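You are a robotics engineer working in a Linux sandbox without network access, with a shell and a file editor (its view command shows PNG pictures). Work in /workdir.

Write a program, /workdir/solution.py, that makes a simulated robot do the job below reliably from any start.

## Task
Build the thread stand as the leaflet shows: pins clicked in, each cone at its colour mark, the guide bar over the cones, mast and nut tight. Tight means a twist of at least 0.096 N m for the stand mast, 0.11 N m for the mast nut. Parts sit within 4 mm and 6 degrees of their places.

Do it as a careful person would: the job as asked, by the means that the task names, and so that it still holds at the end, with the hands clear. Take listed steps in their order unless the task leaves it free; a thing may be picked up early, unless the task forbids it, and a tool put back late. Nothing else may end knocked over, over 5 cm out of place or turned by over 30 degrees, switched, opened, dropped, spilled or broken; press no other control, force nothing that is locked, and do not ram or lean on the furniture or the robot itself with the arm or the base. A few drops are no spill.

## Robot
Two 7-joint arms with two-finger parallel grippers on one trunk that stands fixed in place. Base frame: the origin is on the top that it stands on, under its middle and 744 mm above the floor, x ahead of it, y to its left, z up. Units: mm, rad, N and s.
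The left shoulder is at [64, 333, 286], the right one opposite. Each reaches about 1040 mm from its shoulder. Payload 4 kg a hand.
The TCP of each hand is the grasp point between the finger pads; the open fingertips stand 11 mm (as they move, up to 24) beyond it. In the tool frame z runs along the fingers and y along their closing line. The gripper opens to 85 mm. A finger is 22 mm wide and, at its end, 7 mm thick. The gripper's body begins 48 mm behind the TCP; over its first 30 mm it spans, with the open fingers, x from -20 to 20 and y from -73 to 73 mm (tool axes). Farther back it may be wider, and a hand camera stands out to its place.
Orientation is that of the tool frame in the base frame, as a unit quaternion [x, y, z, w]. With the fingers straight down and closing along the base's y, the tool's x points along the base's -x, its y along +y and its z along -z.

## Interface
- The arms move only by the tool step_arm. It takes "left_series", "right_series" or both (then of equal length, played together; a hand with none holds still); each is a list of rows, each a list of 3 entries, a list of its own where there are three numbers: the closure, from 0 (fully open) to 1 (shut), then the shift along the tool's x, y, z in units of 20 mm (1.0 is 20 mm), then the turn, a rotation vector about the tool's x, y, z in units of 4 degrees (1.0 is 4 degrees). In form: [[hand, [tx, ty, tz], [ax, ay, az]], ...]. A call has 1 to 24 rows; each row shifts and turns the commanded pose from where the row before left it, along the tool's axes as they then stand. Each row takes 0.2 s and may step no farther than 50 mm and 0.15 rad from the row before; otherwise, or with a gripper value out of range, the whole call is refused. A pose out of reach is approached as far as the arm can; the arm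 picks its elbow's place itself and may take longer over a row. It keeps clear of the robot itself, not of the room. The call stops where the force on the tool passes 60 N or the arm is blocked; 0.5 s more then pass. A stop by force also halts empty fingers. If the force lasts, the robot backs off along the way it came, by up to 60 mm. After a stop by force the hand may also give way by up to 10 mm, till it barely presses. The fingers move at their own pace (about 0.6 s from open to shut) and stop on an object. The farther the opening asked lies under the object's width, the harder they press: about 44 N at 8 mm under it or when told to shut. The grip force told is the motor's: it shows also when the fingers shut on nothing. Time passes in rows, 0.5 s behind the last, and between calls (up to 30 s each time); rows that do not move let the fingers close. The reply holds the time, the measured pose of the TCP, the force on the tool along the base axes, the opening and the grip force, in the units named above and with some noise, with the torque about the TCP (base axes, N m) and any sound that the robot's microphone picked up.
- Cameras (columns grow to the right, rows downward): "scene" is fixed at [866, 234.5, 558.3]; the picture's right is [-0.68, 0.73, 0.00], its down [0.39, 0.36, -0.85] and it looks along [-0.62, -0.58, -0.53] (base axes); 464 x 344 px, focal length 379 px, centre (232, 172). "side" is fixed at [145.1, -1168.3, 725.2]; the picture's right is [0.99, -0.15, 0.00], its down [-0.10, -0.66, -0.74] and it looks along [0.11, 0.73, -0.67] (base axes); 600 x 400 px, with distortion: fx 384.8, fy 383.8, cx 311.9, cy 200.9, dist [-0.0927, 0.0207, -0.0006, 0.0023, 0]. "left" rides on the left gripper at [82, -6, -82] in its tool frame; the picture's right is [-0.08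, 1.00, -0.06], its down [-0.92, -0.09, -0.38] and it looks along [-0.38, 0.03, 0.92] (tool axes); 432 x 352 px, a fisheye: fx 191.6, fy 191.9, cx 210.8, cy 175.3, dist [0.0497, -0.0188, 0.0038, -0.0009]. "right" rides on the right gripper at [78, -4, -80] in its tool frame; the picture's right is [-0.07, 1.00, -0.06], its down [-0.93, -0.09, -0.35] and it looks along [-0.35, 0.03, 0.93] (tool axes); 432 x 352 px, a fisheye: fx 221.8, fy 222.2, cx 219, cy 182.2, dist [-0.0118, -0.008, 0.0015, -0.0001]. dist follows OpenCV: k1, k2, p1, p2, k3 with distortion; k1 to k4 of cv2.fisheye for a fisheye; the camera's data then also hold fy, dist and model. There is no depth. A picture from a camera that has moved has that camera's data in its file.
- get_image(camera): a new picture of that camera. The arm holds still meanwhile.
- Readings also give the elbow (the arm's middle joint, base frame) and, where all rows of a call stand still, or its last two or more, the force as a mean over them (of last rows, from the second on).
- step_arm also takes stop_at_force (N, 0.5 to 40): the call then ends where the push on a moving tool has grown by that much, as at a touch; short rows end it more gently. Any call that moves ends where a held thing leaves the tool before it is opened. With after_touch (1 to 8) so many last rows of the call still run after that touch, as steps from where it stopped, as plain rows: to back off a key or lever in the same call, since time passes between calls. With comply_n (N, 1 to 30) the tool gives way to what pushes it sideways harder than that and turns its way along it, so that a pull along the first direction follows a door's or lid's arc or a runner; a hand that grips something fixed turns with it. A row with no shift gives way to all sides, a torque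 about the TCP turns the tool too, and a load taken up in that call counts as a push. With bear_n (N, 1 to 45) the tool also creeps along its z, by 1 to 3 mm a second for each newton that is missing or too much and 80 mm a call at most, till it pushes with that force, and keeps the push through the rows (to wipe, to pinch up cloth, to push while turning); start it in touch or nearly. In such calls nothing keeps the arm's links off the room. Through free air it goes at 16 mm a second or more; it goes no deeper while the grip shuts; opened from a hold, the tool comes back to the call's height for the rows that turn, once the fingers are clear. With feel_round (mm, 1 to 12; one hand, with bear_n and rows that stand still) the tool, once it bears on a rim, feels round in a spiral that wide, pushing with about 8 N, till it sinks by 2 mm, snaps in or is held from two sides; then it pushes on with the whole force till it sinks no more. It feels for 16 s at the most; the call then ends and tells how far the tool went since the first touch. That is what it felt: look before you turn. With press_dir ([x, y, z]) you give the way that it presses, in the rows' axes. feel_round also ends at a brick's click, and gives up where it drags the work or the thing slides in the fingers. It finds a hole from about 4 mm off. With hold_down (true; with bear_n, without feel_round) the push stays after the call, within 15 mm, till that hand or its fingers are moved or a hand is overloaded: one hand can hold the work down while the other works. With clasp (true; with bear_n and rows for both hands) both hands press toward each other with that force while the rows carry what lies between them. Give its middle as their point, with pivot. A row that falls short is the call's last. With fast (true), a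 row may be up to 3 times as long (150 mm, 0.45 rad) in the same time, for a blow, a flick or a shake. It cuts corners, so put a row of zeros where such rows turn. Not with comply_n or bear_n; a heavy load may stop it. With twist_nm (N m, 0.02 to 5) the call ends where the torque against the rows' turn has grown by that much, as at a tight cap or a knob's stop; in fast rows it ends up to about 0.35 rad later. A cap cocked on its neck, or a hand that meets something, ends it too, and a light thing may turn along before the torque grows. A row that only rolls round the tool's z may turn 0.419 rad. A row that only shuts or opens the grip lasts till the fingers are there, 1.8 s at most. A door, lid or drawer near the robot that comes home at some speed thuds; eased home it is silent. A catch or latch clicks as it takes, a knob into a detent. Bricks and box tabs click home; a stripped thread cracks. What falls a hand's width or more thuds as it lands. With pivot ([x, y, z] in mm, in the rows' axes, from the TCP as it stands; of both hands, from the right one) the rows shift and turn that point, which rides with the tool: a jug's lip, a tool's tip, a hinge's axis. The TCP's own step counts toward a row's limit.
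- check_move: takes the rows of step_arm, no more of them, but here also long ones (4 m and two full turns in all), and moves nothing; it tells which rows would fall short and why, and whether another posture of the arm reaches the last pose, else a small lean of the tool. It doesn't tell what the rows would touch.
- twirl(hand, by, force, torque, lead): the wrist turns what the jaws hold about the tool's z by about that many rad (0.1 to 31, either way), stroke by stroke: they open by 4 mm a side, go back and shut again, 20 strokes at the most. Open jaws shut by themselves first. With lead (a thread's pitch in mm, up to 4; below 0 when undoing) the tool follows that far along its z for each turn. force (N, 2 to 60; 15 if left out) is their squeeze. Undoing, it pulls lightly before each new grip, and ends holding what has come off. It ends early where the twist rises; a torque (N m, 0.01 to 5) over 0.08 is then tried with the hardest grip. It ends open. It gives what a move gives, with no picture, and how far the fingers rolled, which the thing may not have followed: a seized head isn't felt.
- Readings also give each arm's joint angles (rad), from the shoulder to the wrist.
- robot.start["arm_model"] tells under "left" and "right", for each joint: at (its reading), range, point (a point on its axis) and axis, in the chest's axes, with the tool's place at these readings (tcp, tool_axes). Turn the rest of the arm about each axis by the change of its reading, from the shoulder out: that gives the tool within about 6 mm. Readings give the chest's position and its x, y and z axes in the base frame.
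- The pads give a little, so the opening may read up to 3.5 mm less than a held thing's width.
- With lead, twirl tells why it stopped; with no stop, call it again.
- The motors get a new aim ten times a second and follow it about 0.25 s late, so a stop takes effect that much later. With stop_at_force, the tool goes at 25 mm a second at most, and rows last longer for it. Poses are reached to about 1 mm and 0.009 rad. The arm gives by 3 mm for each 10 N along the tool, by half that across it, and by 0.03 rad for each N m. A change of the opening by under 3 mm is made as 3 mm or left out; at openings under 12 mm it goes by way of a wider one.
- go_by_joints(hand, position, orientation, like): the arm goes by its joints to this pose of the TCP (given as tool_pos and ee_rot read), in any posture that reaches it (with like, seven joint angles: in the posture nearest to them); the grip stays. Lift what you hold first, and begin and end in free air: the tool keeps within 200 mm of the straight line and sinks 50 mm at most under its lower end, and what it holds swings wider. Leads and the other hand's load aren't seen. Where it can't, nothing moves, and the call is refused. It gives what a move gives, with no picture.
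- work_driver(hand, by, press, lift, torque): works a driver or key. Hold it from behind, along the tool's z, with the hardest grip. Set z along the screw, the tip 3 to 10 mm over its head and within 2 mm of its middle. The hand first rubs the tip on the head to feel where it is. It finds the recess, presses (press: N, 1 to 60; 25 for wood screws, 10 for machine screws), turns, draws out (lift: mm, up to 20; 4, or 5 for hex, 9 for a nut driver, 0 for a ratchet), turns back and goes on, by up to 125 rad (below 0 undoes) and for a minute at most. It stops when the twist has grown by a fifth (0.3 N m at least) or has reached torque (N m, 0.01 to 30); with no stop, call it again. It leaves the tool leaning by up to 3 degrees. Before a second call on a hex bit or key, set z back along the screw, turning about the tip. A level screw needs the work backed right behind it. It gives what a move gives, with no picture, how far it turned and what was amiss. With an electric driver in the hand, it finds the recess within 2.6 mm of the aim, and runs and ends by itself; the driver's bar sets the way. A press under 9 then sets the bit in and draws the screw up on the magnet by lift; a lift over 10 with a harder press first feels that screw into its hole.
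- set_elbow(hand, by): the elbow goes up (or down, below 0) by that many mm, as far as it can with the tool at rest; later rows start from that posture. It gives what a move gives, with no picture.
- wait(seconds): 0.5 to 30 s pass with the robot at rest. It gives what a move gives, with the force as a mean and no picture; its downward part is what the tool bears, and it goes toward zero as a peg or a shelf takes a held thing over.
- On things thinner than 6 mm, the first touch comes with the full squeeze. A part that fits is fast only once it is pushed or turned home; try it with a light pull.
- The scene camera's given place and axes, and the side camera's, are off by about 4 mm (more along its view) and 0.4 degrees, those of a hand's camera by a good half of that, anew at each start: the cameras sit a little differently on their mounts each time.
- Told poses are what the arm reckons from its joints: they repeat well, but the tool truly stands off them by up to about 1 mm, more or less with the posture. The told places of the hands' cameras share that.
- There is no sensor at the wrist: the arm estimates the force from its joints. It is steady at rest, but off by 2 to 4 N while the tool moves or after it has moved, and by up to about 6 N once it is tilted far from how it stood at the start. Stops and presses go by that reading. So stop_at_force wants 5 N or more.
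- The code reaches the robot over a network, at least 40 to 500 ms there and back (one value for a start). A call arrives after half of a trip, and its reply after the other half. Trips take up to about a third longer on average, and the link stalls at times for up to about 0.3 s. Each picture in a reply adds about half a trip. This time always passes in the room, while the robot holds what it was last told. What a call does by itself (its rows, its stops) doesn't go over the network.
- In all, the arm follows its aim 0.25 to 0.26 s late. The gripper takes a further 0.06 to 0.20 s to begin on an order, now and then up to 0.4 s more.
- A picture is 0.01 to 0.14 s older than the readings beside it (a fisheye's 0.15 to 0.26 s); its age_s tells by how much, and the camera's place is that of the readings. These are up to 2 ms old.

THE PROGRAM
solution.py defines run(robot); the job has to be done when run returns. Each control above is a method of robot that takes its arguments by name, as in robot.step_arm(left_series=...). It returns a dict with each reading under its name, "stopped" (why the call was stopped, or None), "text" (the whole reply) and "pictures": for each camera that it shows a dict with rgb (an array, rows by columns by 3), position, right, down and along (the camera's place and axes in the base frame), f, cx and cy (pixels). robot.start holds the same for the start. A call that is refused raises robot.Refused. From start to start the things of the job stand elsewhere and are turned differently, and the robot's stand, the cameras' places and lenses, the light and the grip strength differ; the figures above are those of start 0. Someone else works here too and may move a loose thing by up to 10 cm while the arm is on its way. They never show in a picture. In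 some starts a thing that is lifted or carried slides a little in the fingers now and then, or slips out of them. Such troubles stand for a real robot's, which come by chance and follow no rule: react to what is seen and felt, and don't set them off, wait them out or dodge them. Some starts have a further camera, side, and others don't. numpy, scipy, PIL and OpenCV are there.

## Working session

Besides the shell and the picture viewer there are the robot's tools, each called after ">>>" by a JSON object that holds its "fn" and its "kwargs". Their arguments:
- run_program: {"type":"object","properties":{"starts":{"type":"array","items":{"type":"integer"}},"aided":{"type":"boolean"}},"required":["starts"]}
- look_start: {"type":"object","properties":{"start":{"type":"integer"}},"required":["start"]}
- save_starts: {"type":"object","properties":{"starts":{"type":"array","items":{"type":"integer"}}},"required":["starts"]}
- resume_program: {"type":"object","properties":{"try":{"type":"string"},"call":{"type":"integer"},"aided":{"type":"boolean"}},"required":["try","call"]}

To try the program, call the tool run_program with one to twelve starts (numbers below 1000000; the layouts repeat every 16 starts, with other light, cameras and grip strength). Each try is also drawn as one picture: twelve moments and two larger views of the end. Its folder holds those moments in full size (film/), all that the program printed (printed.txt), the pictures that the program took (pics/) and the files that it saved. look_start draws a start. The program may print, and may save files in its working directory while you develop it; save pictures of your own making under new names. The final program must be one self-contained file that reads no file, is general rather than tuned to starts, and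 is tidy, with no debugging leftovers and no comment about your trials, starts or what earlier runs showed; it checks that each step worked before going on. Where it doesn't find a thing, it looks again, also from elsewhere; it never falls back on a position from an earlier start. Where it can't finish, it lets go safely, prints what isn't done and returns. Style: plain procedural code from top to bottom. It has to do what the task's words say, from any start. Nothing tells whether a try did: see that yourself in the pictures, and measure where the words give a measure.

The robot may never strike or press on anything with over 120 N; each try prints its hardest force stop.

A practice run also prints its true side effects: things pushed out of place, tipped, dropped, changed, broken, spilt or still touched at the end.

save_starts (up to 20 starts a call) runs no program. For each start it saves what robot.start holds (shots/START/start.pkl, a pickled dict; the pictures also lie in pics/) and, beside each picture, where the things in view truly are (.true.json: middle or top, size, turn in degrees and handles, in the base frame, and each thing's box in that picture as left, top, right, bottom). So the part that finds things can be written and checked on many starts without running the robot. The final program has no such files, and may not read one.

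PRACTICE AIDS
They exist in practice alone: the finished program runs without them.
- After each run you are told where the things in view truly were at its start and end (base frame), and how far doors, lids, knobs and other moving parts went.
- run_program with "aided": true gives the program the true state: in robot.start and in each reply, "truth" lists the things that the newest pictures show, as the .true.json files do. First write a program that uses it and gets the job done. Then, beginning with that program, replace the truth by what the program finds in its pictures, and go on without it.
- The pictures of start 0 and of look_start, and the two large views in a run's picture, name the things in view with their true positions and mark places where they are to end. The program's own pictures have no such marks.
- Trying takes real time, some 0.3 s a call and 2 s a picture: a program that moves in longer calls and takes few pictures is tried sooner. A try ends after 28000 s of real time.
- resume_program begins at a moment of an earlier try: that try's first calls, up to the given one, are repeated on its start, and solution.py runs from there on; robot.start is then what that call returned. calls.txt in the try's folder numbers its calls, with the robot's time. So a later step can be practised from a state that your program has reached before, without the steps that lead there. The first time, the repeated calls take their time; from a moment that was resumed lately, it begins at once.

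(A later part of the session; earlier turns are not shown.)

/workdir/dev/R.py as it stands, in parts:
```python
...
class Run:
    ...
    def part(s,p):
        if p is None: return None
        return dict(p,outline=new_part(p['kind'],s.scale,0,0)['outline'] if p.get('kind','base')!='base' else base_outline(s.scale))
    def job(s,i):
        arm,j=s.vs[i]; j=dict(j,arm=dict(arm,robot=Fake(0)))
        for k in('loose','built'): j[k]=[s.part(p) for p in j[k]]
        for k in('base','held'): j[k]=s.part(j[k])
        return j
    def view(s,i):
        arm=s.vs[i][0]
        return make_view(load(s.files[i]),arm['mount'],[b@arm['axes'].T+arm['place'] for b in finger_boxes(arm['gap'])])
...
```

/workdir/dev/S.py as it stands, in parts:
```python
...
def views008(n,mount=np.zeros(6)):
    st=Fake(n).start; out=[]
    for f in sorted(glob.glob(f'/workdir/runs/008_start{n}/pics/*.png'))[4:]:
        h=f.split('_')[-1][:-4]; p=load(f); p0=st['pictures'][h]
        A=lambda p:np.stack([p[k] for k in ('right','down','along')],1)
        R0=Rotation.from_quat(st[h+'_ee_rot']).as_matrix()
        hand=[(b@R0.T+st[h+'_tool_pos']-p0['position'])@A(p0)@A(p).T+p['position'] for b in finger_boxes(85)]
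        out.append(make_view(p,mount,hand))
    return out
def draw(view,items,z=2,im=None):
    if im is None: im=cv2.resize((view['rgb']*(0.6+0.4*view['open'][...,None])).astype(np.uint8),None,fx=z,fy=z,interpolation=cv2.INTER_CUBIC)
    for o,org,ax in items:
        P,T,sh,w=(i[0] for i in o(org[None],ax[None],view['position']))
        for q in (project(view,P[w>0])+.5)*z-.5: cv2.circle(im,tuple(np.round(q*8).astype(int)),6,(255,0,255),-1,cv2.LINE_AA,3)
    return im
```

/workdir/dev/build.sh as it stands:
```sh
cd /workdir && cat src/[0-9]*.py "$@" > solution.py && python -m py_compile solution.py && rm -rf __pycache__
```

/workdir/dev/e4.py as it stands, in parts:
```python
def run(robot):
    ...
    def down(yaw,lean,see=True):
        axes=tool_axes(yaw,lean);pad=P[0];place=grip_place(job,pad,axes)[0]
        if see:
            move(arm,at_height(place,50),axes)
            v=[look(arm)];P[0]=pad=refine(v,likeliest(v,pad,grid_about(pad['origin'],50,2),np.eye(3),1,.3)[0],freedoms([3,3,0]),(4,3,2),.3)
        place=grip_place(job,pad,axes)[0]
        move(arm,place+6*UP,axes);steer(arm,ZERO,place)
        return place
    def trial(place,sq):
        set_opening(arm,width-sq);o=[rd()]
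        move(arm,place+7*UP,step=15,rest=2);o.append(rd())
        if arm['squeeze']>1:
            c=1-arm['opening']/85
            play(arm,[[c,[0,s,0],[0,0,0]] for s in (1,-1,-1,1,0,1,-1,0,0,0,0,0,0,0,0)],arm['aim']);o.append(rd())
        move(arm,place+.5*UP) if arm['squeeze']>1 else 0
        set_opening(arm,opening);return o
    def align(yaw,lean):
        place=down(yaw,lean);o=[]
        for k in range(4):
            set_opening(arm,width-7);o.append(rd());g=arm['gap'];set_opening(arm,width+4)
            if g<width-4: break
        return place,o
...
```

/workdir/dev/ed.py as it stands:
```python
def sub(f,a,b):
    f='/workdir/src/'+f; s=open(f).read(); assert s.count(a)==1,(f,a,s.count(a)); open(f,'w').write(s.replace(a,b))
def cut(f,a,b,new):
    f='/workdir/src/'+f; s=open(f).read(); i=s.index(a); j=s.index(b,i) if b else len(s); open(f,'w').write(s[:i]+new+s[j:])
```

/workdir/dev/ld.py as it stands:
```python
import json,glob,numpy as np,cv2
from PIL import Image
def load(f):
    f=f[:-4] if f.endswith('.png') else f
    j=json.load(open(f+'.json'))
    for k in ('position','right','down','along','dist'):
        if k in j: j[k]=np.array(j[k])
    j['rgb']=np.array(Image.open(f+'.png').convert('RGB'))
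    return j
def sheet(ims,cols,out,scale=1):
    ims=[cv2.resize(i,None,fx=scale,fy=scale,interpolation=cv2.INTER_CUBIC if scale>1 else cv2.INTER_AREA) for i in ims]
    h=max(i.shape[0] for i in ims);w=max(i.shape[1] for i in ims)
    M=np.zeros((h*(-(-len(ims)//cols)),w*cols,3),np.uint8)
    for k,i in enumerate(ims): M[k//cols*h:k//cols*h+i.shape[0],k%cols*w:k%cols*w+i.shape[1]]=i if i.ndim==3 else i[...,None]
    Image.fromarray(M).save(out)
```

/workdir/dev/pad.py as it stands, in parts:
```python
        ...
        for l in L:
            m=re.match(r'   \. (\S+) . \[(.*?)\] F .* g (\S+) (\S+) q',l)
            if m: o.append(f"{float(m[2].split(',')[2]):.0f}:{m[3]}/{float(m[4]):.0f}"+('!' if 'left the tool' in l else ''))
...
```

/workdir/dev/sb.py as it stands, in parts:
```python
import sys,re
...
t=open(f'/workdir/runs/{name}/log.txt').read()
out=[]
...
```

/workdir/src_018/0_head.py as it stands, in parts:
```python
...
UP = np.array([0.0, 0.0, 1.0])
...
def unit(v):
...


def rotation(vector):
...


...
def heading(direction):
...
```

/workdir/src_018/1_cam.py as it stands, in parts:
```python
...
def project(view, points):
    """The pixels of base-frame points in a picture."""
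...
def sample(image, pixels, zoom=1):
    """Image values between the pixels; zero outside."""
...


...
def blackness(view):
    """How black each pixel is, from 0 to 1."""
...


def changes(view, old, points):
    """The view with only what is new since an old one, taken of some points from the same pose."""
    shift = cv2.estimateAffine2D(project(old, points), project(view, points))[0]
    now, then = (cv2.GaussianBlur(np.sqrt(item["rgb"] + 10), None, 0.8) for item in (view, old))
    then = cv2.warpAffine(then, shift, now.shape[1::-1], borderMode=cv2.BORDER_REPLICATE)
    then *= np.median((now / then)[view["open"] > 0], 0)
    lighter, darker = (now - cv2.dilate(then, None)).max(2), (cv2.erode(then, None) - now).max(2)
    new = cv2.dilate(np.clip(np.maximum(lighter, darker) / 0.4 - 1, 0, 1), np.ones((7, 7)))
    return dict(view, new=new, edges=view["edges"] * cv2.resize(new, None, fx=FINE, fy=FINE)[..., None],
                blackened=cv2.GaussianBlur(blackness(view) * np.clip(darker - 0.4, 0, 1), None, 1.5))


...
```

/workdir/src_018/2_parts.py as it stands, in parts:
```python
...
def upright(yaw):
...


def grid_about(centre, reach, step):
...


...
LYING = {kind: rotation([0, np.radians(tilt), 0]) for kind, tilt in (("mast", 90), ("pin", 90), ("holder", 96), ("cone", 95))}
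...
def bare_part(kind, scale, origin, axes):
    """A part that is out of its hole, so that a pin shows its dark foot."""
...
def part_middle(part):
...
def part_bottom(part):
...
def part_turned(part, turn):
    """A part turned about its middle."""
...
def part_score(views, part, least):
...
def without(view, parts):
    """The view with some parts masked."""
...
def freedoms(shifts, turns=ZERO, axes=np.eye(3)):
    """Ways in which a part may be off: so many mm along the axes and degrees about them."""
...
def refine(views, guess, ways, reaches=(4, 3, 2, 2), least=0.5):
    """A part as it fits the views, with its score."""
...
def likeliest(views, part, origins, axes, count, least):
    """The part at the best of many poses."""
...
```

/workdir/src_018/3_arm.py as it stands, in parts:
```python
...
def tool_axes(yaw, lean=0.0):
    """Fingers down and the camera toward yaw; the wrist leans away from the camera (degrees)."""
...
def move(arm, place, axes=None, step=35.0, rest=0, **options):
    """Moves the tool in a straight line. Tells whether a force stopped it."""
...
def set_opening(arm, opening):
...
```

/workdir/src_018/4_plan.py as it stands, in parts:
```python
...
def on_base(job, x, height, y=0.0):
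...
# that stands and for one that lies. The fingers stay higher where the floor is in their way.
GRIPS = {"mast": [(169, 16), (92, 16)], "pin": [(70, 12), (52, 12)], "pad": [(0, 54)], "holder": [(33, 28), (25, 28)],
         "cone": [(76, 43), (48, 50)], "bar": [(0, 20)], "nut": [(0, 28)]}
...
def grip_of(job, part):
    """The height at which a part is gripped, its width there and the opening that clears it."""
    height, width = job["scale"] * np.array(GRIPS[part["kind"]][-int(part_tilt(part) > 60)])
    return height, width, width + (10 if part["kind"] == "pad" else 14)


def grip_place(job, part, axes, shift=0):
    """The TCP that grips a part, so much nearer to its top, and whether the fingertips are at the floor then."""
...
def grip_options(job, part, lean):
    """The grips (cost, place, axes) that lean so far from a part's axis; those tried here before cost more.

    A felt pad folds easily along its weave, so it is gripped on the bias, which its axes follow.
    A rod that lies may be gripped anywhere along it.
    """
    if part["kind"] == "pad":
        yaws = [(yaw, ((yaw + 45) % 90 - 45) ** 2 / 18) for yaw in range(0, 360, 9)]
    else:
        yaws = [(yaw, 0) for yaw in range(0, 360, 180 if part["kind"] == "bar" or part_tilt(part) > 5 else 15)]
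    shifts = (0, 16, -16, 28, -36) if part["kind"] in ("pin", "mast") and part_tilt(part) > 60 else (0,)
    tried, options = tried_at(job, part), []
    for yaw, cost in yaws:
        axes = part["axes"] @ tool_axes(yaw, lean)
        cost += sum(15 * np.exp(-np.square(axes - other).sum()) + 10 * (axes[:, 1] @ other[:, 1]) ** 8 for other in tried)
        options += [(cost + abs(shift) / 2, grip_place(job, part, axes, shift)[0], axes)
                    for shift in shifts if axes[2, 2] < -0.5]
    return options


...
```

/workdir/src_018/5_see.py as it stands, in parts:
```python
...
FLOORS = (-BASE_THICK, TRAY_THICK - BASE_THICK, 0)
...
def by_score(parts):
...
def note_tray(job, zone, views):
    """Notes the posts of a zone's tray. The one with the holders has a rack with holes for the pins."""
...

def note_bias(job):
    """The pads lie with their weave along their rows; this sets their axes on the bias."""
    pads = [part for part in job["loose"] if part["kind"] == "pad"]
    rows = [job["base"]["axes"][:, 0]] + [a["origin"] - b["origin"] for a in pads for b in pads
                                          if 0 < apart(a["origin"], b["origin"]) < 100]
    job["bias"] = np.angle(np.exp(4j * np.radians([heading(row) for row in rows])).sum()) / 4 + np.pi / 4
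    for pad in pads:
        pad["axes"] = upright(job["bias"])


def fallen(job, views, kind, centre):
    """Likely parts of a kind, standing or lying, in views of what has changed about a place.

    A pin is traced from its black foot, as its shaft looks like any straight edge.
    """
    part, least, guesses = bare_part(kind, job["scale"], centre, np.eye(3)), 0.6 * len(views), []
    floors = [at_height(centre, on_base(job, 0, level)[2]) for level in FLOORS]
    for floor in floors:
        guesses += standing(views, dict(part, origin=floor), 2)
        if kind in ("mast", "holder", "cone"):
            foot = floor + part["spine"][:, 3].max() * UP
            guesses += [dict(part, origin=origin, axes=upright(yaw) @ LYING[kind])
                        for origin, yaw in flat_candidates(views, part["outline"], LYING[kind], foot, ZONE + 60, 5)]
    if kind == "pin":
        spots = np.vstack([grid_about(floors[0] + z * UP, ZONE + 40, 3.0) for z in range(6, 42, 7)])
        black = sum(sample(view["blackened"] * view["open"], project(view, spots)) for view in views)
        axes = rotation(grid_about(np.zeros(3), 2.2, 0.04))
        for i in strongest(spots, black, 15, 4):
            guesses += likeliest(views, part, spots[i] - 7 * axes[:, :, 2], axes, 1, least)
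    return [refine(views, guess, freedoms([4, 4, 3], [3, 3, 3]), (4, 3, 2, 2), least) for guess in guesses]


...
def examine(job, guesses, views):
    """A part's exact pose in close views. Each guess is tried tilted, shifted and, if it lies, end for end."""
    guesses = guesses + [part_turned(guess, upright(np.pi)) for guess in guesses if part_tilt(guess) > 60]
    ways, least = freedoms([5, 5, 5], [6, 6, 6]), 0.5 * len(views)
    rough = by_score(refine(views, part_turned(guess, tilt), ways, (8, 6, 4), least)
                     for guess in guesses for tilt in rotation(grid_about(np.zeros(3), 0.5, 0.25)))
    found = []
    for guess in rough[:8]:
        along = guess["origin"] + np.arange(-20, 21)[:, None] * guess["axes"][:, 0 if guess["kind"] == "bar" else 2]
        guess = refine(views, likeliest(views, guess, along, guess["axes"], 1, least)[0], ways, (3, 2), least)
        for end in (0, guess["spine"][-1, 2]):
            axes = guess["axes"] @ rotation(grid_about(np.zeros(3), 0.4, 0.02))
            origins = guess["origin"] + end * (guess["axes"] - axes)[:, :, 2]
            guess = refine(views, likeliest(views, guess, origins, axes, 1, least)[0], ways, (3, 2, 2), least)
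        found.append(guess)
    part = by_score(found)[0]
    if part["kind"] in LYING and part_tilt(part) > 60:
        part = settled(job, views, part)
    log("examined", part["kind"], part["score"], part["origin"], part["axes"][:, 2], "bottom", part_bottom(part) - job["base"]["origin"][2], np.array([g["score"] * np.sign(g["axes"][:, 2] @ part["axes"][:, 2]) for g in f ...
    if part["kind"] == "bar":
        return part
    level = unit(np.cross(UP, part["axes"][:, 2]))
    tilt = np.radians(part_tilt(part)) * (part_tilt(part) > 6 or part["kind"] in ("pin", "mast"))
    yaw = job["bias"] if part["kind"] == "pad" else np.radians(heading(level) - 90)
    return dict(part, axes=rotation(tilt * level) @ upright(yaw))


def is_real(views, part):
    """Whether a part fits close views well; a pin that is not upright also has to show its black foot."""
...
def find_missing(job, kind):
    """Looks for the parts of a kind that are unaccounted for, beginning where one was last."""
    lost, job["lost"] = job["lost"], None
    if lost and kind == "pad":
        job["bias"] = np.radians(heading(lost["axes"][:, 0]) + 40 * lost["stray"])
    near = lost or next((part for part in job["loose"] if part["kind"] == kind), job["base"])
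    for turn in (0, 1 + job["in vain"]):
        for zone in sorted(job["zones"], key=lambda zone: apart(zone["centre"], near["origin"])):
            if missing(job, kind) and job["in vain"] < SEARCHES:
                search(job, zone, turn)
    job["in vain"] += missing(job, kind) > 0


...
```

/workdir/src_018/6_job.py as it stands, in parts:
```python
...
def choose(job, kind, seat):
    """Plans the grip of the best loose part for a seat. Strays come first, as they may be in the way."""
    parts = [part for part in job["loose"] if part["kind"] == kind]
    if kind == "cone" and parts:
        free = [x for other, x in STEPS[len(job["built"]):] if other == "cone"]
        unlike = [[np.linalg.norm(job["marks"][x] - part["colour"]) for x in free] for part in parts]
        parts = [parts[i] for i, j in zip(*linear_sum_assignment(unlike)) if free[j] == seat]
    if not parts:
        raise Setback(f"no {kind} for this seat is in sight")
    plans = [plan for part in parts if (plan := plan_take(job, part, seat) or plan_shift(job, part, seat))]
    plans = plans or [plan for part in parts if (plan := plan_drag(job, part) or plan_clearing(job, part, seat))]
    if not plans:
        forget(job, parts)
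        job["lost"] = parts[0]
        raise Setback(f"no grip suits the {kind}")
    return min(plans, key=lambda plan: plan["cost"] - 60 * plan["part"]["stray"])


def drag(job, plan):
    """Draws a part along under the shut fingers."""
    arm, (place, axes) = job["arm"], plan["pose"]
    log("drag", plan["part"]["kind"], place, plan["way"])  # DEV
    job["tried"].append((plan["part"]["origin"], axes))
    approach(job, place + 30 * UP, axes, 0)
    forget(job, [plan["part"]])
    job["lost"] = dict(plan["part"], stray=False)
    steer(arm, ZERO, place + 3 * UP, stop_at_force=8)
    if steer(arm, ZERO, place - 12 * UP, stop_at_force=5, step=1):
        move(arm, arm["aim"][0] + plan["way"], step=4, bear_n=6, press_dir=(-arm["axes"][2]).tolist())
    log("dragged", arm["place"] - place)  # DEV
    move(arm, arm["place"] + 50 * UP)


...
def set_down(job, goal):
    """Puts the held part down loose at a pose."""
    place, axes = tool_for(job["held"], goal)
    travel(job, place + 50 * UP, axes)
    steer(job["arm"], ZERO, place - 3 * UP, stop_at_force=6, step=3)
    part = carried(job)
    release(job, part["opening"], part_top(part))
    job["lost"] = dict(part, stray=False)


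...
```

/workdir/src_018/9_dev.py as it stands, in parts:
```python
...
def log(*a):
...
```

```bash
cd /workdir/dev && python - <<'E'
s=open('e4.py').read()
s=s[:s.index('    def align(')]+'''    def probe(yaws,sq=3.5):
        f=[]
        for y in yaws:
            axes=tool_axes(y,0);move(arm,grip_place(job,P[0],axes)[0],axes);set_opening(arm,width-sq);f.append(arm['squeeze']);set_opening(arm,width+5)
        return np.array(f)
    def flat(y):
        ys=y+np.array([-15,0,15.]);f=probe(ys);c=np.degrees(np.angle(-f@np.exp(8j*np.radians(ys-y))))/8
        print('   probe',round(y),f,'->',round(y+c,1));return y+c
    down(-61,0);print(probe(np.arange(-61,30,7.5)));print(probe(np.arange(29,-62,-7.5))[::-1])
    y=-38.5
    for d in (0,3,-3,6,-6,9,12,45,48,42,90,-45,-9,0,0):
        down(y,0);y=flat(y+7);y=flat(y)
        place=down(y+d,0,False);print('off',d,*trial(place,7.5))
    move(arm,arm['place']+40*UP)
'''
open('e4.py','w').write(s)
E
cd .. && sh dev/build.sh dev/state.py dev/e4.py
```

```text
(no output)
```

>>> {"fn": "resume_program", "kwargs": {"try": "018_start62", "call": 442}}

```text
start 62: the program ran to its end; ended at 1280 s after 534 calls; force stops 0; side effects: none; picture: runs/022_start62/film.png
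truly, at the start (base frame, mm): thread stand base middle [208.0, -412.0, 12.0], turned 78.0 degrees; felt pad middle [223.0, -781.0, 6.0], turned -93.0 degrees; cone holder middle [157.0, -822.0, 23.0], turned 169.0 degrees; blue thread cone middle [281.0, -152.0, 52.0], turned 132.0 degrees; felt pad middle [228.0, -692.0, 6.0], turned -93.0 degrees; cone holder middle [152.0, -752.0, 23.0], turned -48.0 degrees; white thread cone middle [277.0, -62.0, 52.0], turned -60.0 degrees; felt pad middle [309.0, -786.0, 6.0], turned -93.0 degrees; cone holder middle [131.0, -683.0, 23.0], turned 142.0 degrees; red thread cone middle [352.0, -91.0, 52.0], turned -132.0 degrees; felt pad middle [314.0, -696.0, 6.0], turned -93.0 degrees; cone holder middle [165.0, -633.0, 23.0], turned 102.0 degrees; yellow thread cone middle [366.0, -156.0, 52.0], turned -63.0 degrees; thread guide bar middle [291.0, 16.0, 14.0], turned 170.0 degrees; spool pin middle [79.0, -825.0, 49.0], turned 175.0 degrees; spool pin middle [82.0, -761.0, 49.0], turned -43.0 degrees
truly, at the end (base frame, mm): thread stand base middle [208.0, -412.0, 12.0], turned 78.0 degrees; felt pad middle [273.0, -705.0, 6.0], turned -63.0 degrees; cone holder middle [157.0, -822.0, 23.0], turned 169.0 degrees; blue thread cone middle [281.0, -152.0, 52.0], turned 132.0 degrees; felt pad middle [182.0, -538.0, 20.0], turned -100.0 degrees; cone holder middle [152.0, -752.0, 23.0], turned -48.0 degrees; white thread cone middle [277.0, -62.0, 52.0], turned -60.0 degrees; felt pad middle [219.0, -361.0, 20.0], turned -20.0 degrees; cone holder middle [131.0, -683.0, 23.0], turned 142.0 degrees; red thread cone middle [352.0, -91.0, 52.0], turned -132.0 degrees; felt pad middle [198.0, -463.0, 20.0], turned -99.0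 degrees; cone holder middle [165.0, -633.0, 23.0], turned 102.0 degrees; yellow thread cone middle [366.0, -156.0, 52.0], turned -63.0 degrees; thread guide bar middle [291.0, 16.0, 14.0], turned 170.0 degrees; spool pin middle [198.0, -463.0, 47.0], turned -154.0 degrees; spool pin middle [219.0, -361.0, 47.0], turned 80.0 degrees
[11.5  8.8  5.4  0.1  3.7  9.2 11.1  8.5  1.4  0.1  2.8  8.7 11. ]
[12.   8.1  4.   0.1  1.1  8.6 10.9 11.3  4.1  0.   1.4  8.8 11.3]
   probe -32 [ 4.4  3.7 12. ] -> -38.5
   probe -38 [9.1 0.  8.1] -> -37.7
off 0 49.5/12 49.5/12 49.5/11
   probe -31 [ 4.1  5.6 12. ] -> -39.5
   probe -40 [8.8 0.  7.6] -> -38.6
off 3 50.8/14 50.8/15 50.8/15
   probe -32 [ 4.4  5.8 12.2] -> -40.3
   probe -40 [8.5 0.1 8.7] -> -40.5
off -3 50.8/14 50.8/14 50.8/15
   probe -33 [ 4.2  5.8 11.5] -> -42.5
   probe -42 [11.6  0.   7.2] -> -39.7
off 6 52.1/16 52.1/17 52.1/17
   probe -33 [ 4.2  3.5 11.5] -> -39.7
   probe -40 [8.5 0.  9.4] -> -40.3
off -6 51.5/17 51.5/17 51.5/17
   probe -33 [ 5.5  2.6 11.7] -> -38.5
   probe -39 [ 8.5  0.1 11.4] -> -40.3
off 9 52.5/20 52.5/20 52.5/21
   probe -33 [ 5.3  5.4 11.8] -> -40.9
   probe -41 [8.3 0.1 8.4] -> -41.0
off 12 52.8/23 52.8/23 52.8/23
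   probe -34 [ 4.6  0.9 11.8] -> -39.0
   probe -39 [8.7 0.  8.5] -> -38.9
off 45 49.5/11 49.5/11 49.5/12
   probe -32 [ 3.2  2.5 11.8] -> -38.9
   probe -39 [8.9 0.1 9.7] -> -39.4
off 48 50.5/14 50.5/14 50.5/14
   probe -32 [ 5.7  1.7 12.1] -> -37.1
   probe -37 [ 8.3  0.1 11.7] -> -39.2
off 42 50.8/15 50.8/14 50.8/14
   probe -32 [ 3.9  6.2 11.5] -> -41.9
   probe -42 [11.3  0.   8.6] -> -40.2
off 90 49.5/12 49.5/11 49.5/11
   probe -33 [ 6.3 16.7 11.5] -> -52.0
   probe -52 [11.1  6.2  0.5] -> -40.4
off -45 49.5/12 49.5/12 49.5/12
   probe -33 [19.8  3.5 11.6] -> -29.6
   probe -30 [ 0.5  5.9 11.4] -> -40.8
off -9 52.1/17 52.1/17 52.1/17
   probe -34 [ 3.1  3.6 11.8] -> -41.7
   probe -42 [8.8 0.  8.5] -> -41.5
off 0 49.5/12 49.5/12 49.5/12
   probe -34 [ 3.5  1.2 11.3] -> -40.4
   probe -40 [9.2 0.2 9. ] -> -40.3
off 0 49.5/12 49.5/12 49.5/12
```

```bash
cd /workdir; cd dev && python - <<'E'
from ed import *
sub('4_plan.py','"pad": [(0, 54)]','"pad": [(0, 51)]')
sub('4_plan.py','return height, width, width + (10 if part["kind"] == "pad" else 14)','return height, width, width + 14')
sub('4_plan.py','A felt pad folds easily along its weave, so it is gripped on the bias, which its axes follow.','A felt pad keeps flat if it is gripped where its rim is narrowest: along its axes and between them.')
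sub('4_plan.py','yaws = [(yaw, ((yaw + 45) % 90 - 45) ** 2 / 18) for yaw in range(0, 360, 9)]','yaws = [(yaw, ((yaw + 20) % 45 - 20) ** 2 / 2) for yaw in range(0, 360, 5)]')
cut('5_see.py','def note_bias(','def fallen(','')
sub('5_see.py','''    yaw = job["bias"] if part["kind"] == "pad" else np.radians(heading(level) - 90)
    return dict(part, axes=rotation(tilt * level) @ upright(yaw))''','''    return dict(part, axes=rotation(tilt * level) @ upright(np.radians(heading(level) - 90)))''')
sub('5_see.py','''    lost, job["lost"] = job["lost"], None
    if lost and kind == "pad":
        job["bias"] = np.radians(heading(lost["axes"][:, 0]) + 40 * lost["stray"])
    near = lost or next((part for part in job["loose"] if part["kind"] == kind), job["base"])
''','''    near = job["lost"] or next((part for part in job["loose"] if part["kind"] == kind), job["base"])
    job["lost"] = None
''')
sub('6_job.py','        note_bias(job)\n','')
sub('6_job.py','job["lost"] = dict(plan["part"], stray=False)','job["lost"] = plan["part"]')
sub('6_job.py','job["lost"] = dict(part, stray=False)','job["lost"] = part')
E
cd ..; python dev/sb.py 018/60 "pin" 22; grep -m3 -B4 "stopped on its way" runs/018_start60/log.txt | cut -c1-250
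```

```text
== pin -52.0 0
plan pin 7.21 lean -24.0 tilt 0.19 True [11.2 -49.01 -8.7 ] v32
hover pin 0.33 [-0.89 -0.34 0. ]
gap 11.6 11.6 35.2 v33
held 0.39 [-0.1 -0.04 0. ] free 0.5 [11.32 0.04 -4.52] [-0. 11.51 -0. ]
FAULT 1,'hover' 1 v34
placed 0.2 [0.01 -0.11 2.66] [-0. 0.06 0. ] high 0.2 2.66 v35 v36
placed 0.08 [-0.27 -0.4 2.51] [0.22 -0.05 0. ] high 0.08 2.51
SETBACK the pin is not on its seat
== pin -52.0 1 v37 v38 v39
search pin [254 337 3] 0 [0.32,[208,273,20],65,0.24,[209,273,11],115,0.23,[213,277,28],33,0.2,[217,261,-2],66,0.19,[21 v40 v41 v42
examined pin 0.38 [210.66 273.34 22.56] [-0.88 0.48 0. ] bottom 0.0 
black 0.7
plan pin 7.21 lean -24.0 tilt 0.2 True [11.17 -49.02 -8.7 ] v43
hover pin 0.34 [-0.51 1.33 0. ]
gap 11.6 11.6 35.0 v44
held 0.28 [0.54 -0.18 -0. ] free 0.45 [22.42 -0.25 -13.41] [-0. 22.18 -0. ]
SETBACK the arm was stopped on its way
== pin -52.0 2 v45
held 0.19 [0.16 0.32 -0. ] free 0.39 [7.92 0.05 -3.79] [-0. 7.93 0. ]
SETBACK the arm was stopped on its way
== pin -52.0 3 v46
held 0.28 [ 0.54 -0.18 -0.  ] free 0.45 [ 22.42  -0.25 -13.41] [-0.   22.18 -0.  ]
   . 590.1 l [215.2, 269.9, 107.7] F [-2.7, -0.3, 1.9] g 11.6 34.7 q [ 0.3  0.4  0.   2.3 -0.   0.9 -0. ]
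   . 590.9 l [218.2, 268.6, 105.3] F [-0.6, -0.6, 7.5] g 11.6 34.9 q [ 0.3  0.4  0.   2.3 -0.   0.8 -0. ]
   . 592.0 l [217.7, 268.5, 105.6] F [-1.3, -0.3, 2.7] g 11.2 34.6 q [ 0.3  0.4  0.   2.3 -0.   0.8 -0. ] stopped in row 1 (left hand): TOUCH
SETBACK the arm was stopped on its way
--
held 0.19 [ 0.16  0.32 -0.  ] free 0.39 [ 7.92  0.05 -3.79] [-0.    7.93  0.  ]
   . 597.8 l [215.7, 269.3, 108.4] F [-2.4, 0.1, -0.1] g 11.2 34.4 q [ 0.3  0.4 -0.   2.3 -0.   0.9 -0. ]
   . 598.6 l [217.5, 269.0, 104.5] F [-1.1, -0.5, 2.4] g 11.2 34.7 q [ 0.3  0.4 -0.   2.3 -0.   0.8 -0. ]
   . 599.8 l [216.3, 269.3, 102.3] F [-2.7, 0.5, 1.2] g 11.2 35.1 q [ 0.3  0.4 -0.   2.3 -0.   0.8 -0. ] stopped in row 1 (left hand): TOUCH
SETBACK the arm was stopped on its way
--
stand 0.68 [-0.08  0.04  0.  ] -0.01
held 0.28 [-0.13 -0.13 -0.  ] free 0.34 [-2.81 -0.18  2.02] [ 0.   -2.65  0.  ]
   . 609.1 l [218.3, 268.8, 105.7] F [-3.7, 0.5, 1.2] g 11.2 34.6 q [ 0.3  0.6 -0.   2.1 -0.   1.1 -0. ]
   . 610.3 l [219.5, 268.0, 105.0] F [-2.9, 0.1, 1.6] g 11.2 35.1 q [ 0.3  0.6 -0.   2.1 -0.   1.1 -0. ] stopped in row 1 (left hand): TOUCH
SETBACK the arm was stopped on its way
```

```bash
cd /workdir && python dev/sb.py 018/61 "pin 128.0 0" 18 | cut -c1-140; echo; python dev/sb.py 018/68 "pin -128.0 0" 16| cut -c1-140; echo; python dev/sb.py 018/71 "pin 52.0 0" 16| cut -c1-140; cd dev; python R.py 3 1.4 018/60:33,41,44:raw
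```

```text
== pin 128.0 0
plan pin 5.16 lean -16.0 tilt 0.23 True [8.28 121.08 -8.53] v67
hover pin 0.43 [-0.05 0.14 0. ]
gap 10.9 11.38 30.2
FAULT 4,'carry' 0.32,123
SETBACK the pin is not in the fingers
== pin 128.0 1 v68 v69 v70
search pin [239 -399 2] 0 [0.49,[287,-447,-1],21,0.35,[168,-665,22],36,0.35,[287,-446,-7],2,0.34,[285,-409,2],2,0.32,[ v71 v72 v73
examined pin 0.25 [287.01 -448.42 -2.51] [0.19 0.75 0.64] bottom -21.92 
black 0.46 v74 v75 v76
examined pin 0.28 [165.43 -669.56 16.69] [0.3 0.46 0.84] bottom -1.55 
black 0.41 v77 v78 v79
tray 0.58 [-302.44 -115.58 -13.27] True
search pin [188 -721 2] 0 [0.35,[285,-457,29],31,0.29,[164,-730,2],9,0.28,[167,-667,18],11,0.25,[162,-728,2],2,0.23,[1 v80 v81 v82
examined pin 0.29 [248.04 -421.23 21.04] [0.15 -0.96 0.22] bottom 0.5 
black 0.0 v83 v84 v85
examined pin 0.3 [161.93 -728.83 16.19] [0.22 0.25 0.94] bottom -0.96 
black 0.1 v86 v87 v88

== pin -128.0 0
plan pin 2.92 lean -8.0 tilt 0.17 True [17.42 -118.54 -8.42] v44
hover pin 0.46 [-0.15 -0.65 0. ]
gap 11.2 11.23 28.4
FAULT 3,'carry' 0.58,0
SETBACK the pin is not in the fingers
== pin -128.0 1 v45 v46 v47
tray 0.64 [-329.49 -16.26 -13.11] True
search pin [271 -4 7 ] 0 [0.26,[82,-20,14],33,0.23,[73,-22,0],33,0.19,[110,6,7],0,0.18,[144,-6,-1],2,0.16,[146,-6,20], v48 v49 v50
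examined pin 0.26 [79.24 -21.41 3.05] [0.76 0.21 0.62] bottom -21.36 
black 0.76 v51 v52 v53
examined pin 0.29 [146.86 -4.79 20.45] [-0.36 -0.34 0.87] bottom -2.44 
black 0.1 v54 v55 v56
search pin [253 317 7 ] 0 [0.2,[177,428,12],18,0.19,[171,428,-2],21,0.14,[58,291,7],0,0.13,[103,176,7],0,0.11,[61,301, v57 v58 v59
examined pin 0.22 [169.64 424.47 8.22] [0.63 0.16 0.76] bottom -15.53 
black 0.11 v60

== pin 52.0 0
plan pin 7.62 lean -24.0 tilt 0.13 True [-5.49 49.5 -8.62] v96
hover pin 0.46 [-1.3 3.02 0. ]
gap 11.2 11.49 36.1
FAULT 2,'carry' 0.37,61
SETBACK the pin is not in the fingers
== pin 52.0 1
plan pin 8.19 lean -24.0 tilt 0.1 True [-5.49 49.5 -8.62] v97
hover pin 0.47 [0.82 -0.64 0. ]
gap 11.2 11.49 35.9 v98
held 0.36 [-0.73 -0.07 0. ] free 0.42 [3.17 -0.12 -1.06] [0. 4.15 0. ] v99
placed 0.52 [-0.2 0.13 6.58] [-0.03 -0.04 0. ] high 0.52 6.58 v100
placed 0.48 [-0.26 0.03 0.42] [-0.3 -0.42 0. ] high 0.48 0.42
== pin -128.0 0
SETBACK no pin for this seat is in sight
== pin -128.0 1
```

View /workdir/dev/a.png

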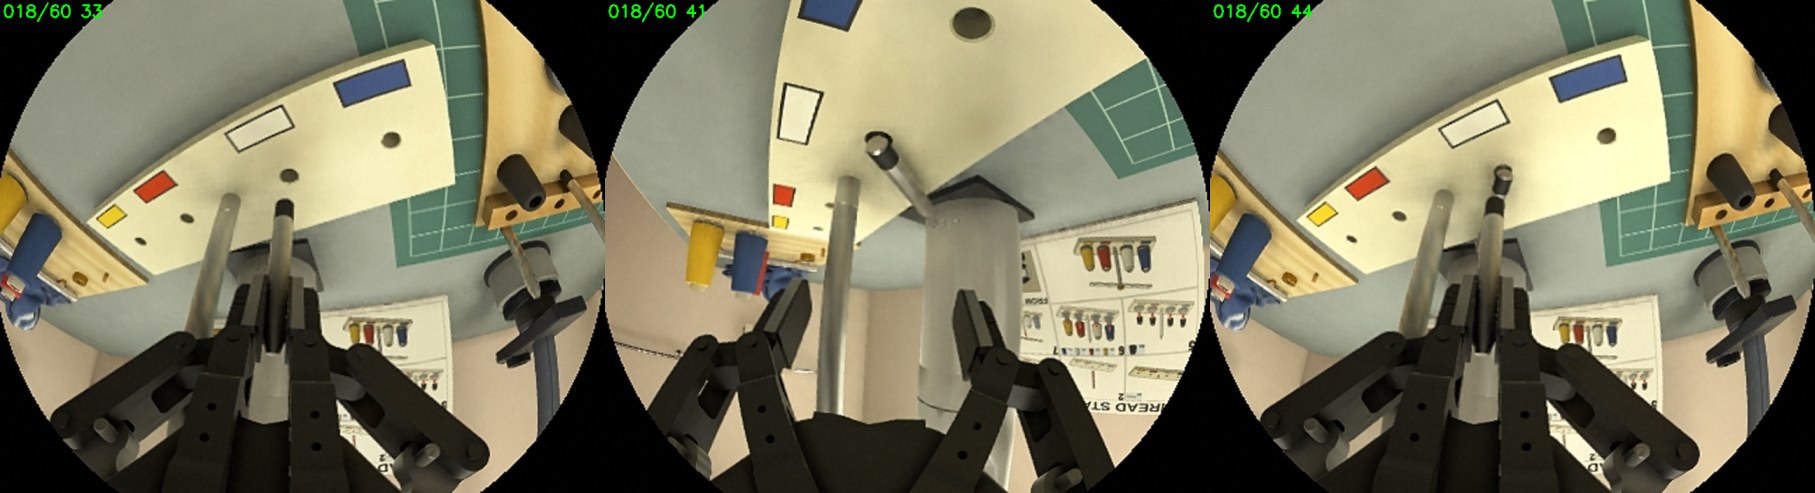

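```bash
cd /workdir && python dev/sb.py 018/71 "pin -52.0 0" 30 | grep -v "^black\|^tray\|^gap"| cut -c1-125; cd dev; python R.py 4 1.1 018/61:68,71,72,73:raw 018/68:46,48,49,50:raw
```

```text
== pin -52.0 0
plan pin 6.23 lean -8.0 tilt 0.13 True [5.48 -49.5 -8.62] v44
hover pin 0.22 [1.83 0.01 0. ]
FAULT 1,'carry' 0.44,77
SETBACK the pin is not in the fingers
== pin -52.0 1 v45 v46 v47
search pin [305 305 -0] 0 [0.27,[225,46,12],46,0.22,[211,43,28],39,0.15,[246,74,-9],0,0.14,[91,309,-0],0,0.14,[249,74, v48 v4
examined pin 0.24 [217.61 50.07 38.87] [0.36 0.46 0.81] bottom 22.64 
no view [113.36 294.31 135.33] it found no way there; nothing moved v52
examined pin 0.21 [95.62 309.74 -5.76] [-0.05 -0.02 1. ] bottom -19.27 
search holder [313 -24 -0] 0 [0.71,[219,52,1],0,0.71,[219,52,-0],0,0.68,[219,52,2],0,0.42,[219,52,-0],0,0.27,[196,38,6 v56 v5
examined holder 0.56 [219.22 51.78 0.02] [-0.01 0. 1. ] bottom -13.35 
search pin [313 -24 -0] 0 [0.2,[255,126,19],99,0.2,[253,128,4],83,0.17,[253,114,4],88,0.14,[240,42,-0],0,0.13,[359,-21 v59 v6
examined pin 0.39 [296.16 35.52 5.57] [-0.39 0.92 0. ] bottom -13.41 
examined pin 0.17 [228.18 39.03 -3.55] [0.4 0.17 0.9 ] bottom -19.03 
search pin [240 628 -0] 0 [0.2,[90,856,12],36,0.12,[82,862,-2],37,0.12,[96,849,26],39,0.11,[240,359,27],41,0.11,[301,5 v68 v6
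examined pin 0.17 [78.61 851.74 -5.23] [0.59 0.28 0.76] bottom -21.87 
examined pin 0.12 [243.89 349.05 14.04] [-0.05 0.5 0.86] bottom -1.82 
search pin [305 305 -0] 1 [0.13,[95,309,-0],0,0.12,[71,297,-0],0,0.11,[104,313,-0],0] v77 v78 v79
examined pin 0.2 [104.25 320.63 3.03] [-0.2 -0.2 0.96] bottom -11.64 
```

View /workdir/dev/a.png

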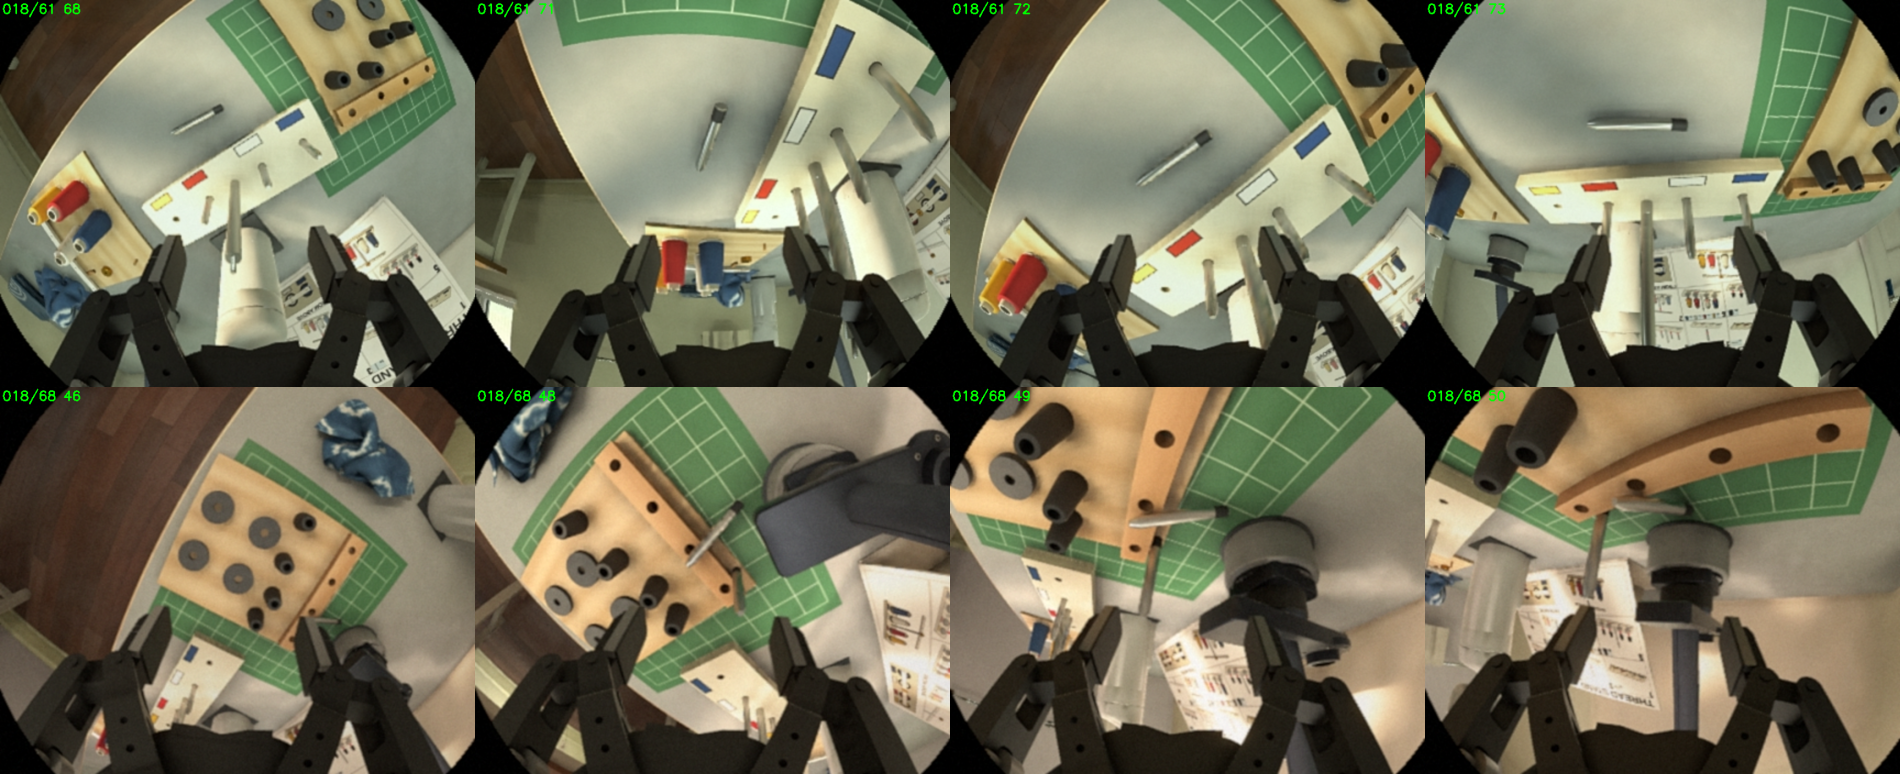

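```bash
cd /workdir/dev && cat > T.py <<'E'
from R import *
import S,time
S.log=lambda *a:print('   ',*[round(float(x),2) if isinstance(x,(float,np.floating)) else x for x in a]); S.show=lambda *a:0
def J(name,i,zones=((-343,9),(343,15))):
    r=Run(name.replace('/','_start'));j=r.job(i);j.update(tried=[])
    if 'posts' not in j['zones'][0]:
        j0=r.job(18);j['zones']=[]
        for x,k in zones:
            z={'centre':on_base(j0,x,FLOORS[1],-30),'posts':[],'holes':[]};note_tray(j0,z,[r.view(k+n) for n in range(3)]);j['zones'].append(z)
    return r,j
def changed(r,j,idx):
    olds=[r.view(k) for k in range(9,18)];out=[]
    for i in idx:
        v=r.view(i);k=int(np.argmin([np.linalg.norm(o['position']-v['position']) for o in olds]))
        c=r.vs[i][1]['zones'][k//3]['centre'];out.append(without(changes(v,olds[k],grid_about(c,160,40)),j['loose']+j['built']))
    return out,c
def D(v,ps): return draw(v,[(p['outline'],p['origin'],p['axes']) for p in ps])
def P(p): return f"{p['score']:.2f} {p['origin'].round()} {p['axes'][:,2].round(2)}"
E
cat > p19.py <<'E'
from T import *
r,j=J('018/61',68);vs,c=changed(r,j,(68,69,70))
for g in by_score(fallen(j,vs,'pin',c))[:4]: print(P(g))
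cl=[r.view(i) for i in (71,72,73)]
g=bare_part('pin',j['scale'],np.array([287,-452,-1.]),upright(np.radians(88))@LYING['pin'])
t=examine(j,[g],cl);print(P(t),[part_score([v],t,.6) for v in vs],P(refine(vs,t,freedoms([4,4,3],[3,3,3]),(4,3,2,2),1.8)))
w=by_score(fallen(j,vs,'pin',c))[0]
ims=[]
for v in vs:
    x,y=(project(v,part_middle(t))*2).astype(int);im=D(v,[t,w]);print(im.shape);k=im.shape[0]//352;x,y=x*k//2,y*k//2
    ims.append(cv2.resize(im[y-50*k:y+50*k,x-50*k:x+50*k],(500,500)))
sheet(ims,3,'a.png',1)
E
python p19.py
```

```text
0.49 [ 287. -447.   -1.] [0.09 0.35 0.93]
0.35 [ 168. -665.   22.] [0.26 0.53 0.81]
0.35 [ 287. -446.   -7.] [0.03 0.01 1.  ]
0.34 [ 285. -409.    2.] [ 0.03 -0.03  1.  ]
    examined pin 0.44 [ 286.51 -450.33   -0.66] [0.21 0.98 0.  ] bottom -21.81 [ 0.44  0.44  0.44 -0.31  0.44  0.44  0.44  0.44]
0.44 [ 287. -450.   -1.] [0.21 0.98 0.  ] [0.5106433187551545, 0.5272854376491843, 0.38670945198978257] 0.49 [ 286. -450.   -2.] [0.21 0.98 0.  ]
(704, 864, 3)
(704, 864, 3)
(704, 864, 3)
```

View /workdir/dev/a.png

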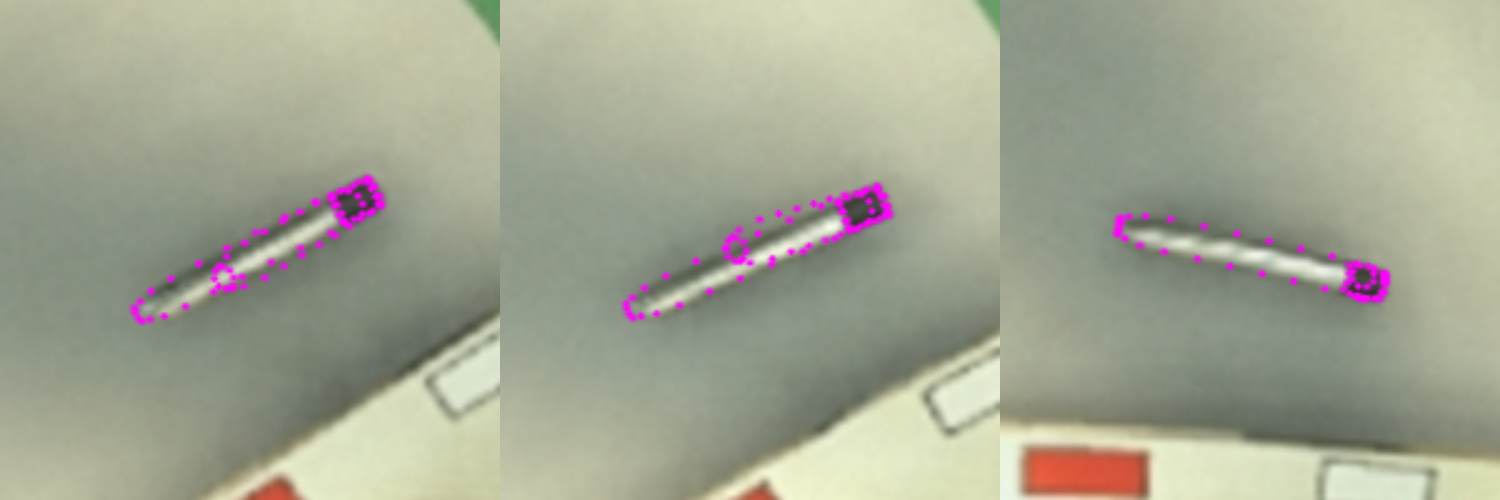

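```bash
cd /workdir/dev && python - <<'E'
from ed import *
sub('5_see.py','''def fallen(job, views, kind, centre):
    """Likely parts of a kind, standing or lying, in views of what has changed about a place.

    A pin is traced from its black foot, as its shaft looks like any straight edge.
    """
''','''def traced(views, maps, pin, spots, count):
    """Likely pins, steep and flat, with their feet at the blackest spots. A shaft alone looks like any edge."""
    black = sum(sample(cv2.GaussianBlur(image, None, 1.5) * view["open"], project(view, spots))
                for view, image in zip(views, maps))
    turns = rotation(grid_about(np.zeros(3), 2.2, 0.04))
    return [likeliest(views, pin, spots[i] - 7 * axes[:, :, 2], axes, 1, 0.6 * len(views))[0]
            for i in strongest(spots, black, 15, count) for axes in (turns[turns[:, 2, 2] > 0.5], turns[turns[:, 2, 2] < 0.5])]


def fallen(job, views, kind, centre):
    """Likely parts of a kind, standing or lying, in views of what has changed about a place."""
''')
cut('5_see.py','''        black = sum(sample(view["blackened"]''','''    return [refine(views, guess, freedoms([4, 4, 3]''','''        guesses += traced(views, [view["blackened"] for view in views], part, spots, 4)
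''')
sub('1_cam.py','blackened=cv2.GaussianBlur(blackness(view) * np.clip(darker - 0.4, 0, 1), None, 1.5))','blackened=blackness(view) * np.clip(darker - 0.4, 0, 1))')
sub('5_see.py','''    guesses = guesses + [part_turned(guess, upright(np.pi))''','''    if guesses[0]["kind"] == "pin":
        foot = guesses[0]["origin"] + 7 * guesses[0]["axes"][:, 2]
        spots = np.vstack([grid_about(foot + z * UP, 6, 1) for z in range(-12, 13)])
        guesses = guesses + traced(views, [cv2.blur(blackness(view), (7, 7)) for view in views], guesses[0], spots, 1)
    guesses = guesses + [part_turned(guess, upright(np.pi))''')
E
cat > p20.py <<'E'
from T import *
import re
S.log=lambda *a:0
for name in sys.argv[1:]:
    r=Run(name.replace('/','_start'));vs=[];n=0
    for l in open(r.dir+'/log.txt'):
        if l.startswith('  view'): vs.append(int(l.split()[1]))
        if l.startswith('search'): far=vs[-3:] or far;vs=[]
        if l.startswith('examined'):
            if l.split()[1]=='pin' and vs and n<9:
                n+=1;o,a=[np.array(x.split(),float) for x in re.findall(r'\[(.*?)\]',l)[:2]];a=unit(a);j=r.job(vs[-1])
                g=bare_part('pin',j['scale'],o,rotation(unit(np.cross(UP,a))*np.arccos(a[2])))
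                views=[without(r.view(i),j['loose'][:-1 if 0 else None]+j['built']) for i in (vs+far)[:4]]
                p=examine(j,[g],views);foot=p['origin']+np.array([[4],[7],[10]])*p['axes'][:,2]
                b=np.mean([sample(blackness(v),project(v,foot)).max() for v in views])
                if p['score']>.27 or float(l.split()[2])>.27: print(name,vs[0],l.split()[2],'->',P(p),f"b{b:.2f} z{part_bottom(p)-j['base']['origin'][2]:.0f}",'REAL'*bool(is_real(views,p)),'moved'*bool(np.linalg.norm(part_middle(p)-part_middle(g))>5),flush=True)
            vs=[]
E
(python p20.py 018/60 018/61 018/63 018/68 > o1.txt 2>&1 & python p20.py 018/71 017/51 017/53 017/59 > o2.txt 2>&1; wait); cat o1.txt o2.txt
```

```text
018/60 40 0.38 -> 0.38 [211. 273.  23.] [-0.88  0.48  0.  ] b0.70 z0 REAL 
018/61 29 0.58 -> 0.58 [ 196. -485.   16.] [ 0. -0.  1.] b0.29 z0 REAL 
018/61 49 0.41 -> 0.41 [ 269. -692.    8.] [0.4  0.92 0.  ] b0.71 z-13 REAL 
018/61 60 0.4 -> 0.36 [ 190. -612.    2.] [ 0. -0.  1.] b0.02 z-13 REAL 
018/61 71 0.25 -> 0.46 [ 287. -450.   -1.] [0.21 0.98 0.  ] b0.44 z-22  moved
018/61 74 0.28 -> 0.28 [ 165. -670.   17.] [0.3  0.46 0.84] b0.41 z-2  
018/61 80 0.29 -> 0.33 [ 238. -421.   -6.] [-0.07 -1.   -0.01] b0.06 z-28  moved
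018/61 83 0.3 -> 0.30 [ 159. -733.    4.] [0.22 0.27 0.94] b0.00 z-13  moved
018/63 30 0.56 -> 0.56 [ 153. -458.   20.] [ 0.87 -0.49  0.  ] b0.75 z0 REAL 
018/68 26 0.48 -> 0.48 [226.  36.   7.] [0. 0. 1.] b0.08 z-13 REAL 
018/68 37 0.44 -> 0.37 [ 167. -124.    7.] [-0.    0.01  1.  ] b0.00 z-14 REAL 
018/68 48 0.26 -> 0.37 [ 78. -22.   3.] [0.86 0.27 0.44] b0.90 z-22 REAL moved
018/68 51 0.29 -> 0.29 [ 77. -22.   3.] [0.89 0.3  0.33] b0.71 z-23  moved
018/68 68 0.26 -> 0.30 [245. 383.  13.] [-0.16  0.99  0.  ] b0.00 z-13  moved
018/68 74 0.2 -> 0.28 [148.  77.  13.] [ 0.17 -0.98  0.  ] b0.00 z-13  moved
018/71 51 0.21 -> 0.32 [111. 282.  -3.] [0. 1. 0.] b0.63 z-22 REAL moved
018/71 59 0.39 -> 0.40 [297.  34.   6.] [-0.38  0.92  0.  ] b0.27 z-13  
017/51 25 0.31 -> 0.30 [ 186. -189.    3.] [ 0.99 -0.1   0.01] b0.03 z-19  moved
Traceback (most recent call last):
  File "/workdir/dev/p20.py", line 14, in <module>
    p=examine(j,[g],views);foot=p['origin']+np.array([[4],[7],[10]])*p['axes'][:,2]
  File "/workdir/src/5_see.py", line 279, in examine
    part = settled(job, views, part)
  File "/workdir/src/5_see.py", line 252, in settled
    posts = obstacles(job, above=part_bottom(level) + 2)
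  File "/workdir/src/4_plan.py", line 31, in obstacles
    posts = np.vstack([job["leaflet"], slab_posts(job["base"], job["scale"], BASE),
                      ^^^^^^^^^^^^^^^^^^^^^^^^^^^^^^^^^^^^^^^^^^^^^^^^^^^^^^^^^^^^^
  File "/workdir/src/4_plan.py", line 32, in <genexpr>
    *(posts for zone in job["zones"] for posts in zone["posts"]),
                                                  ~~~~^^^^^^^^^
KeyError: 'posts'
```

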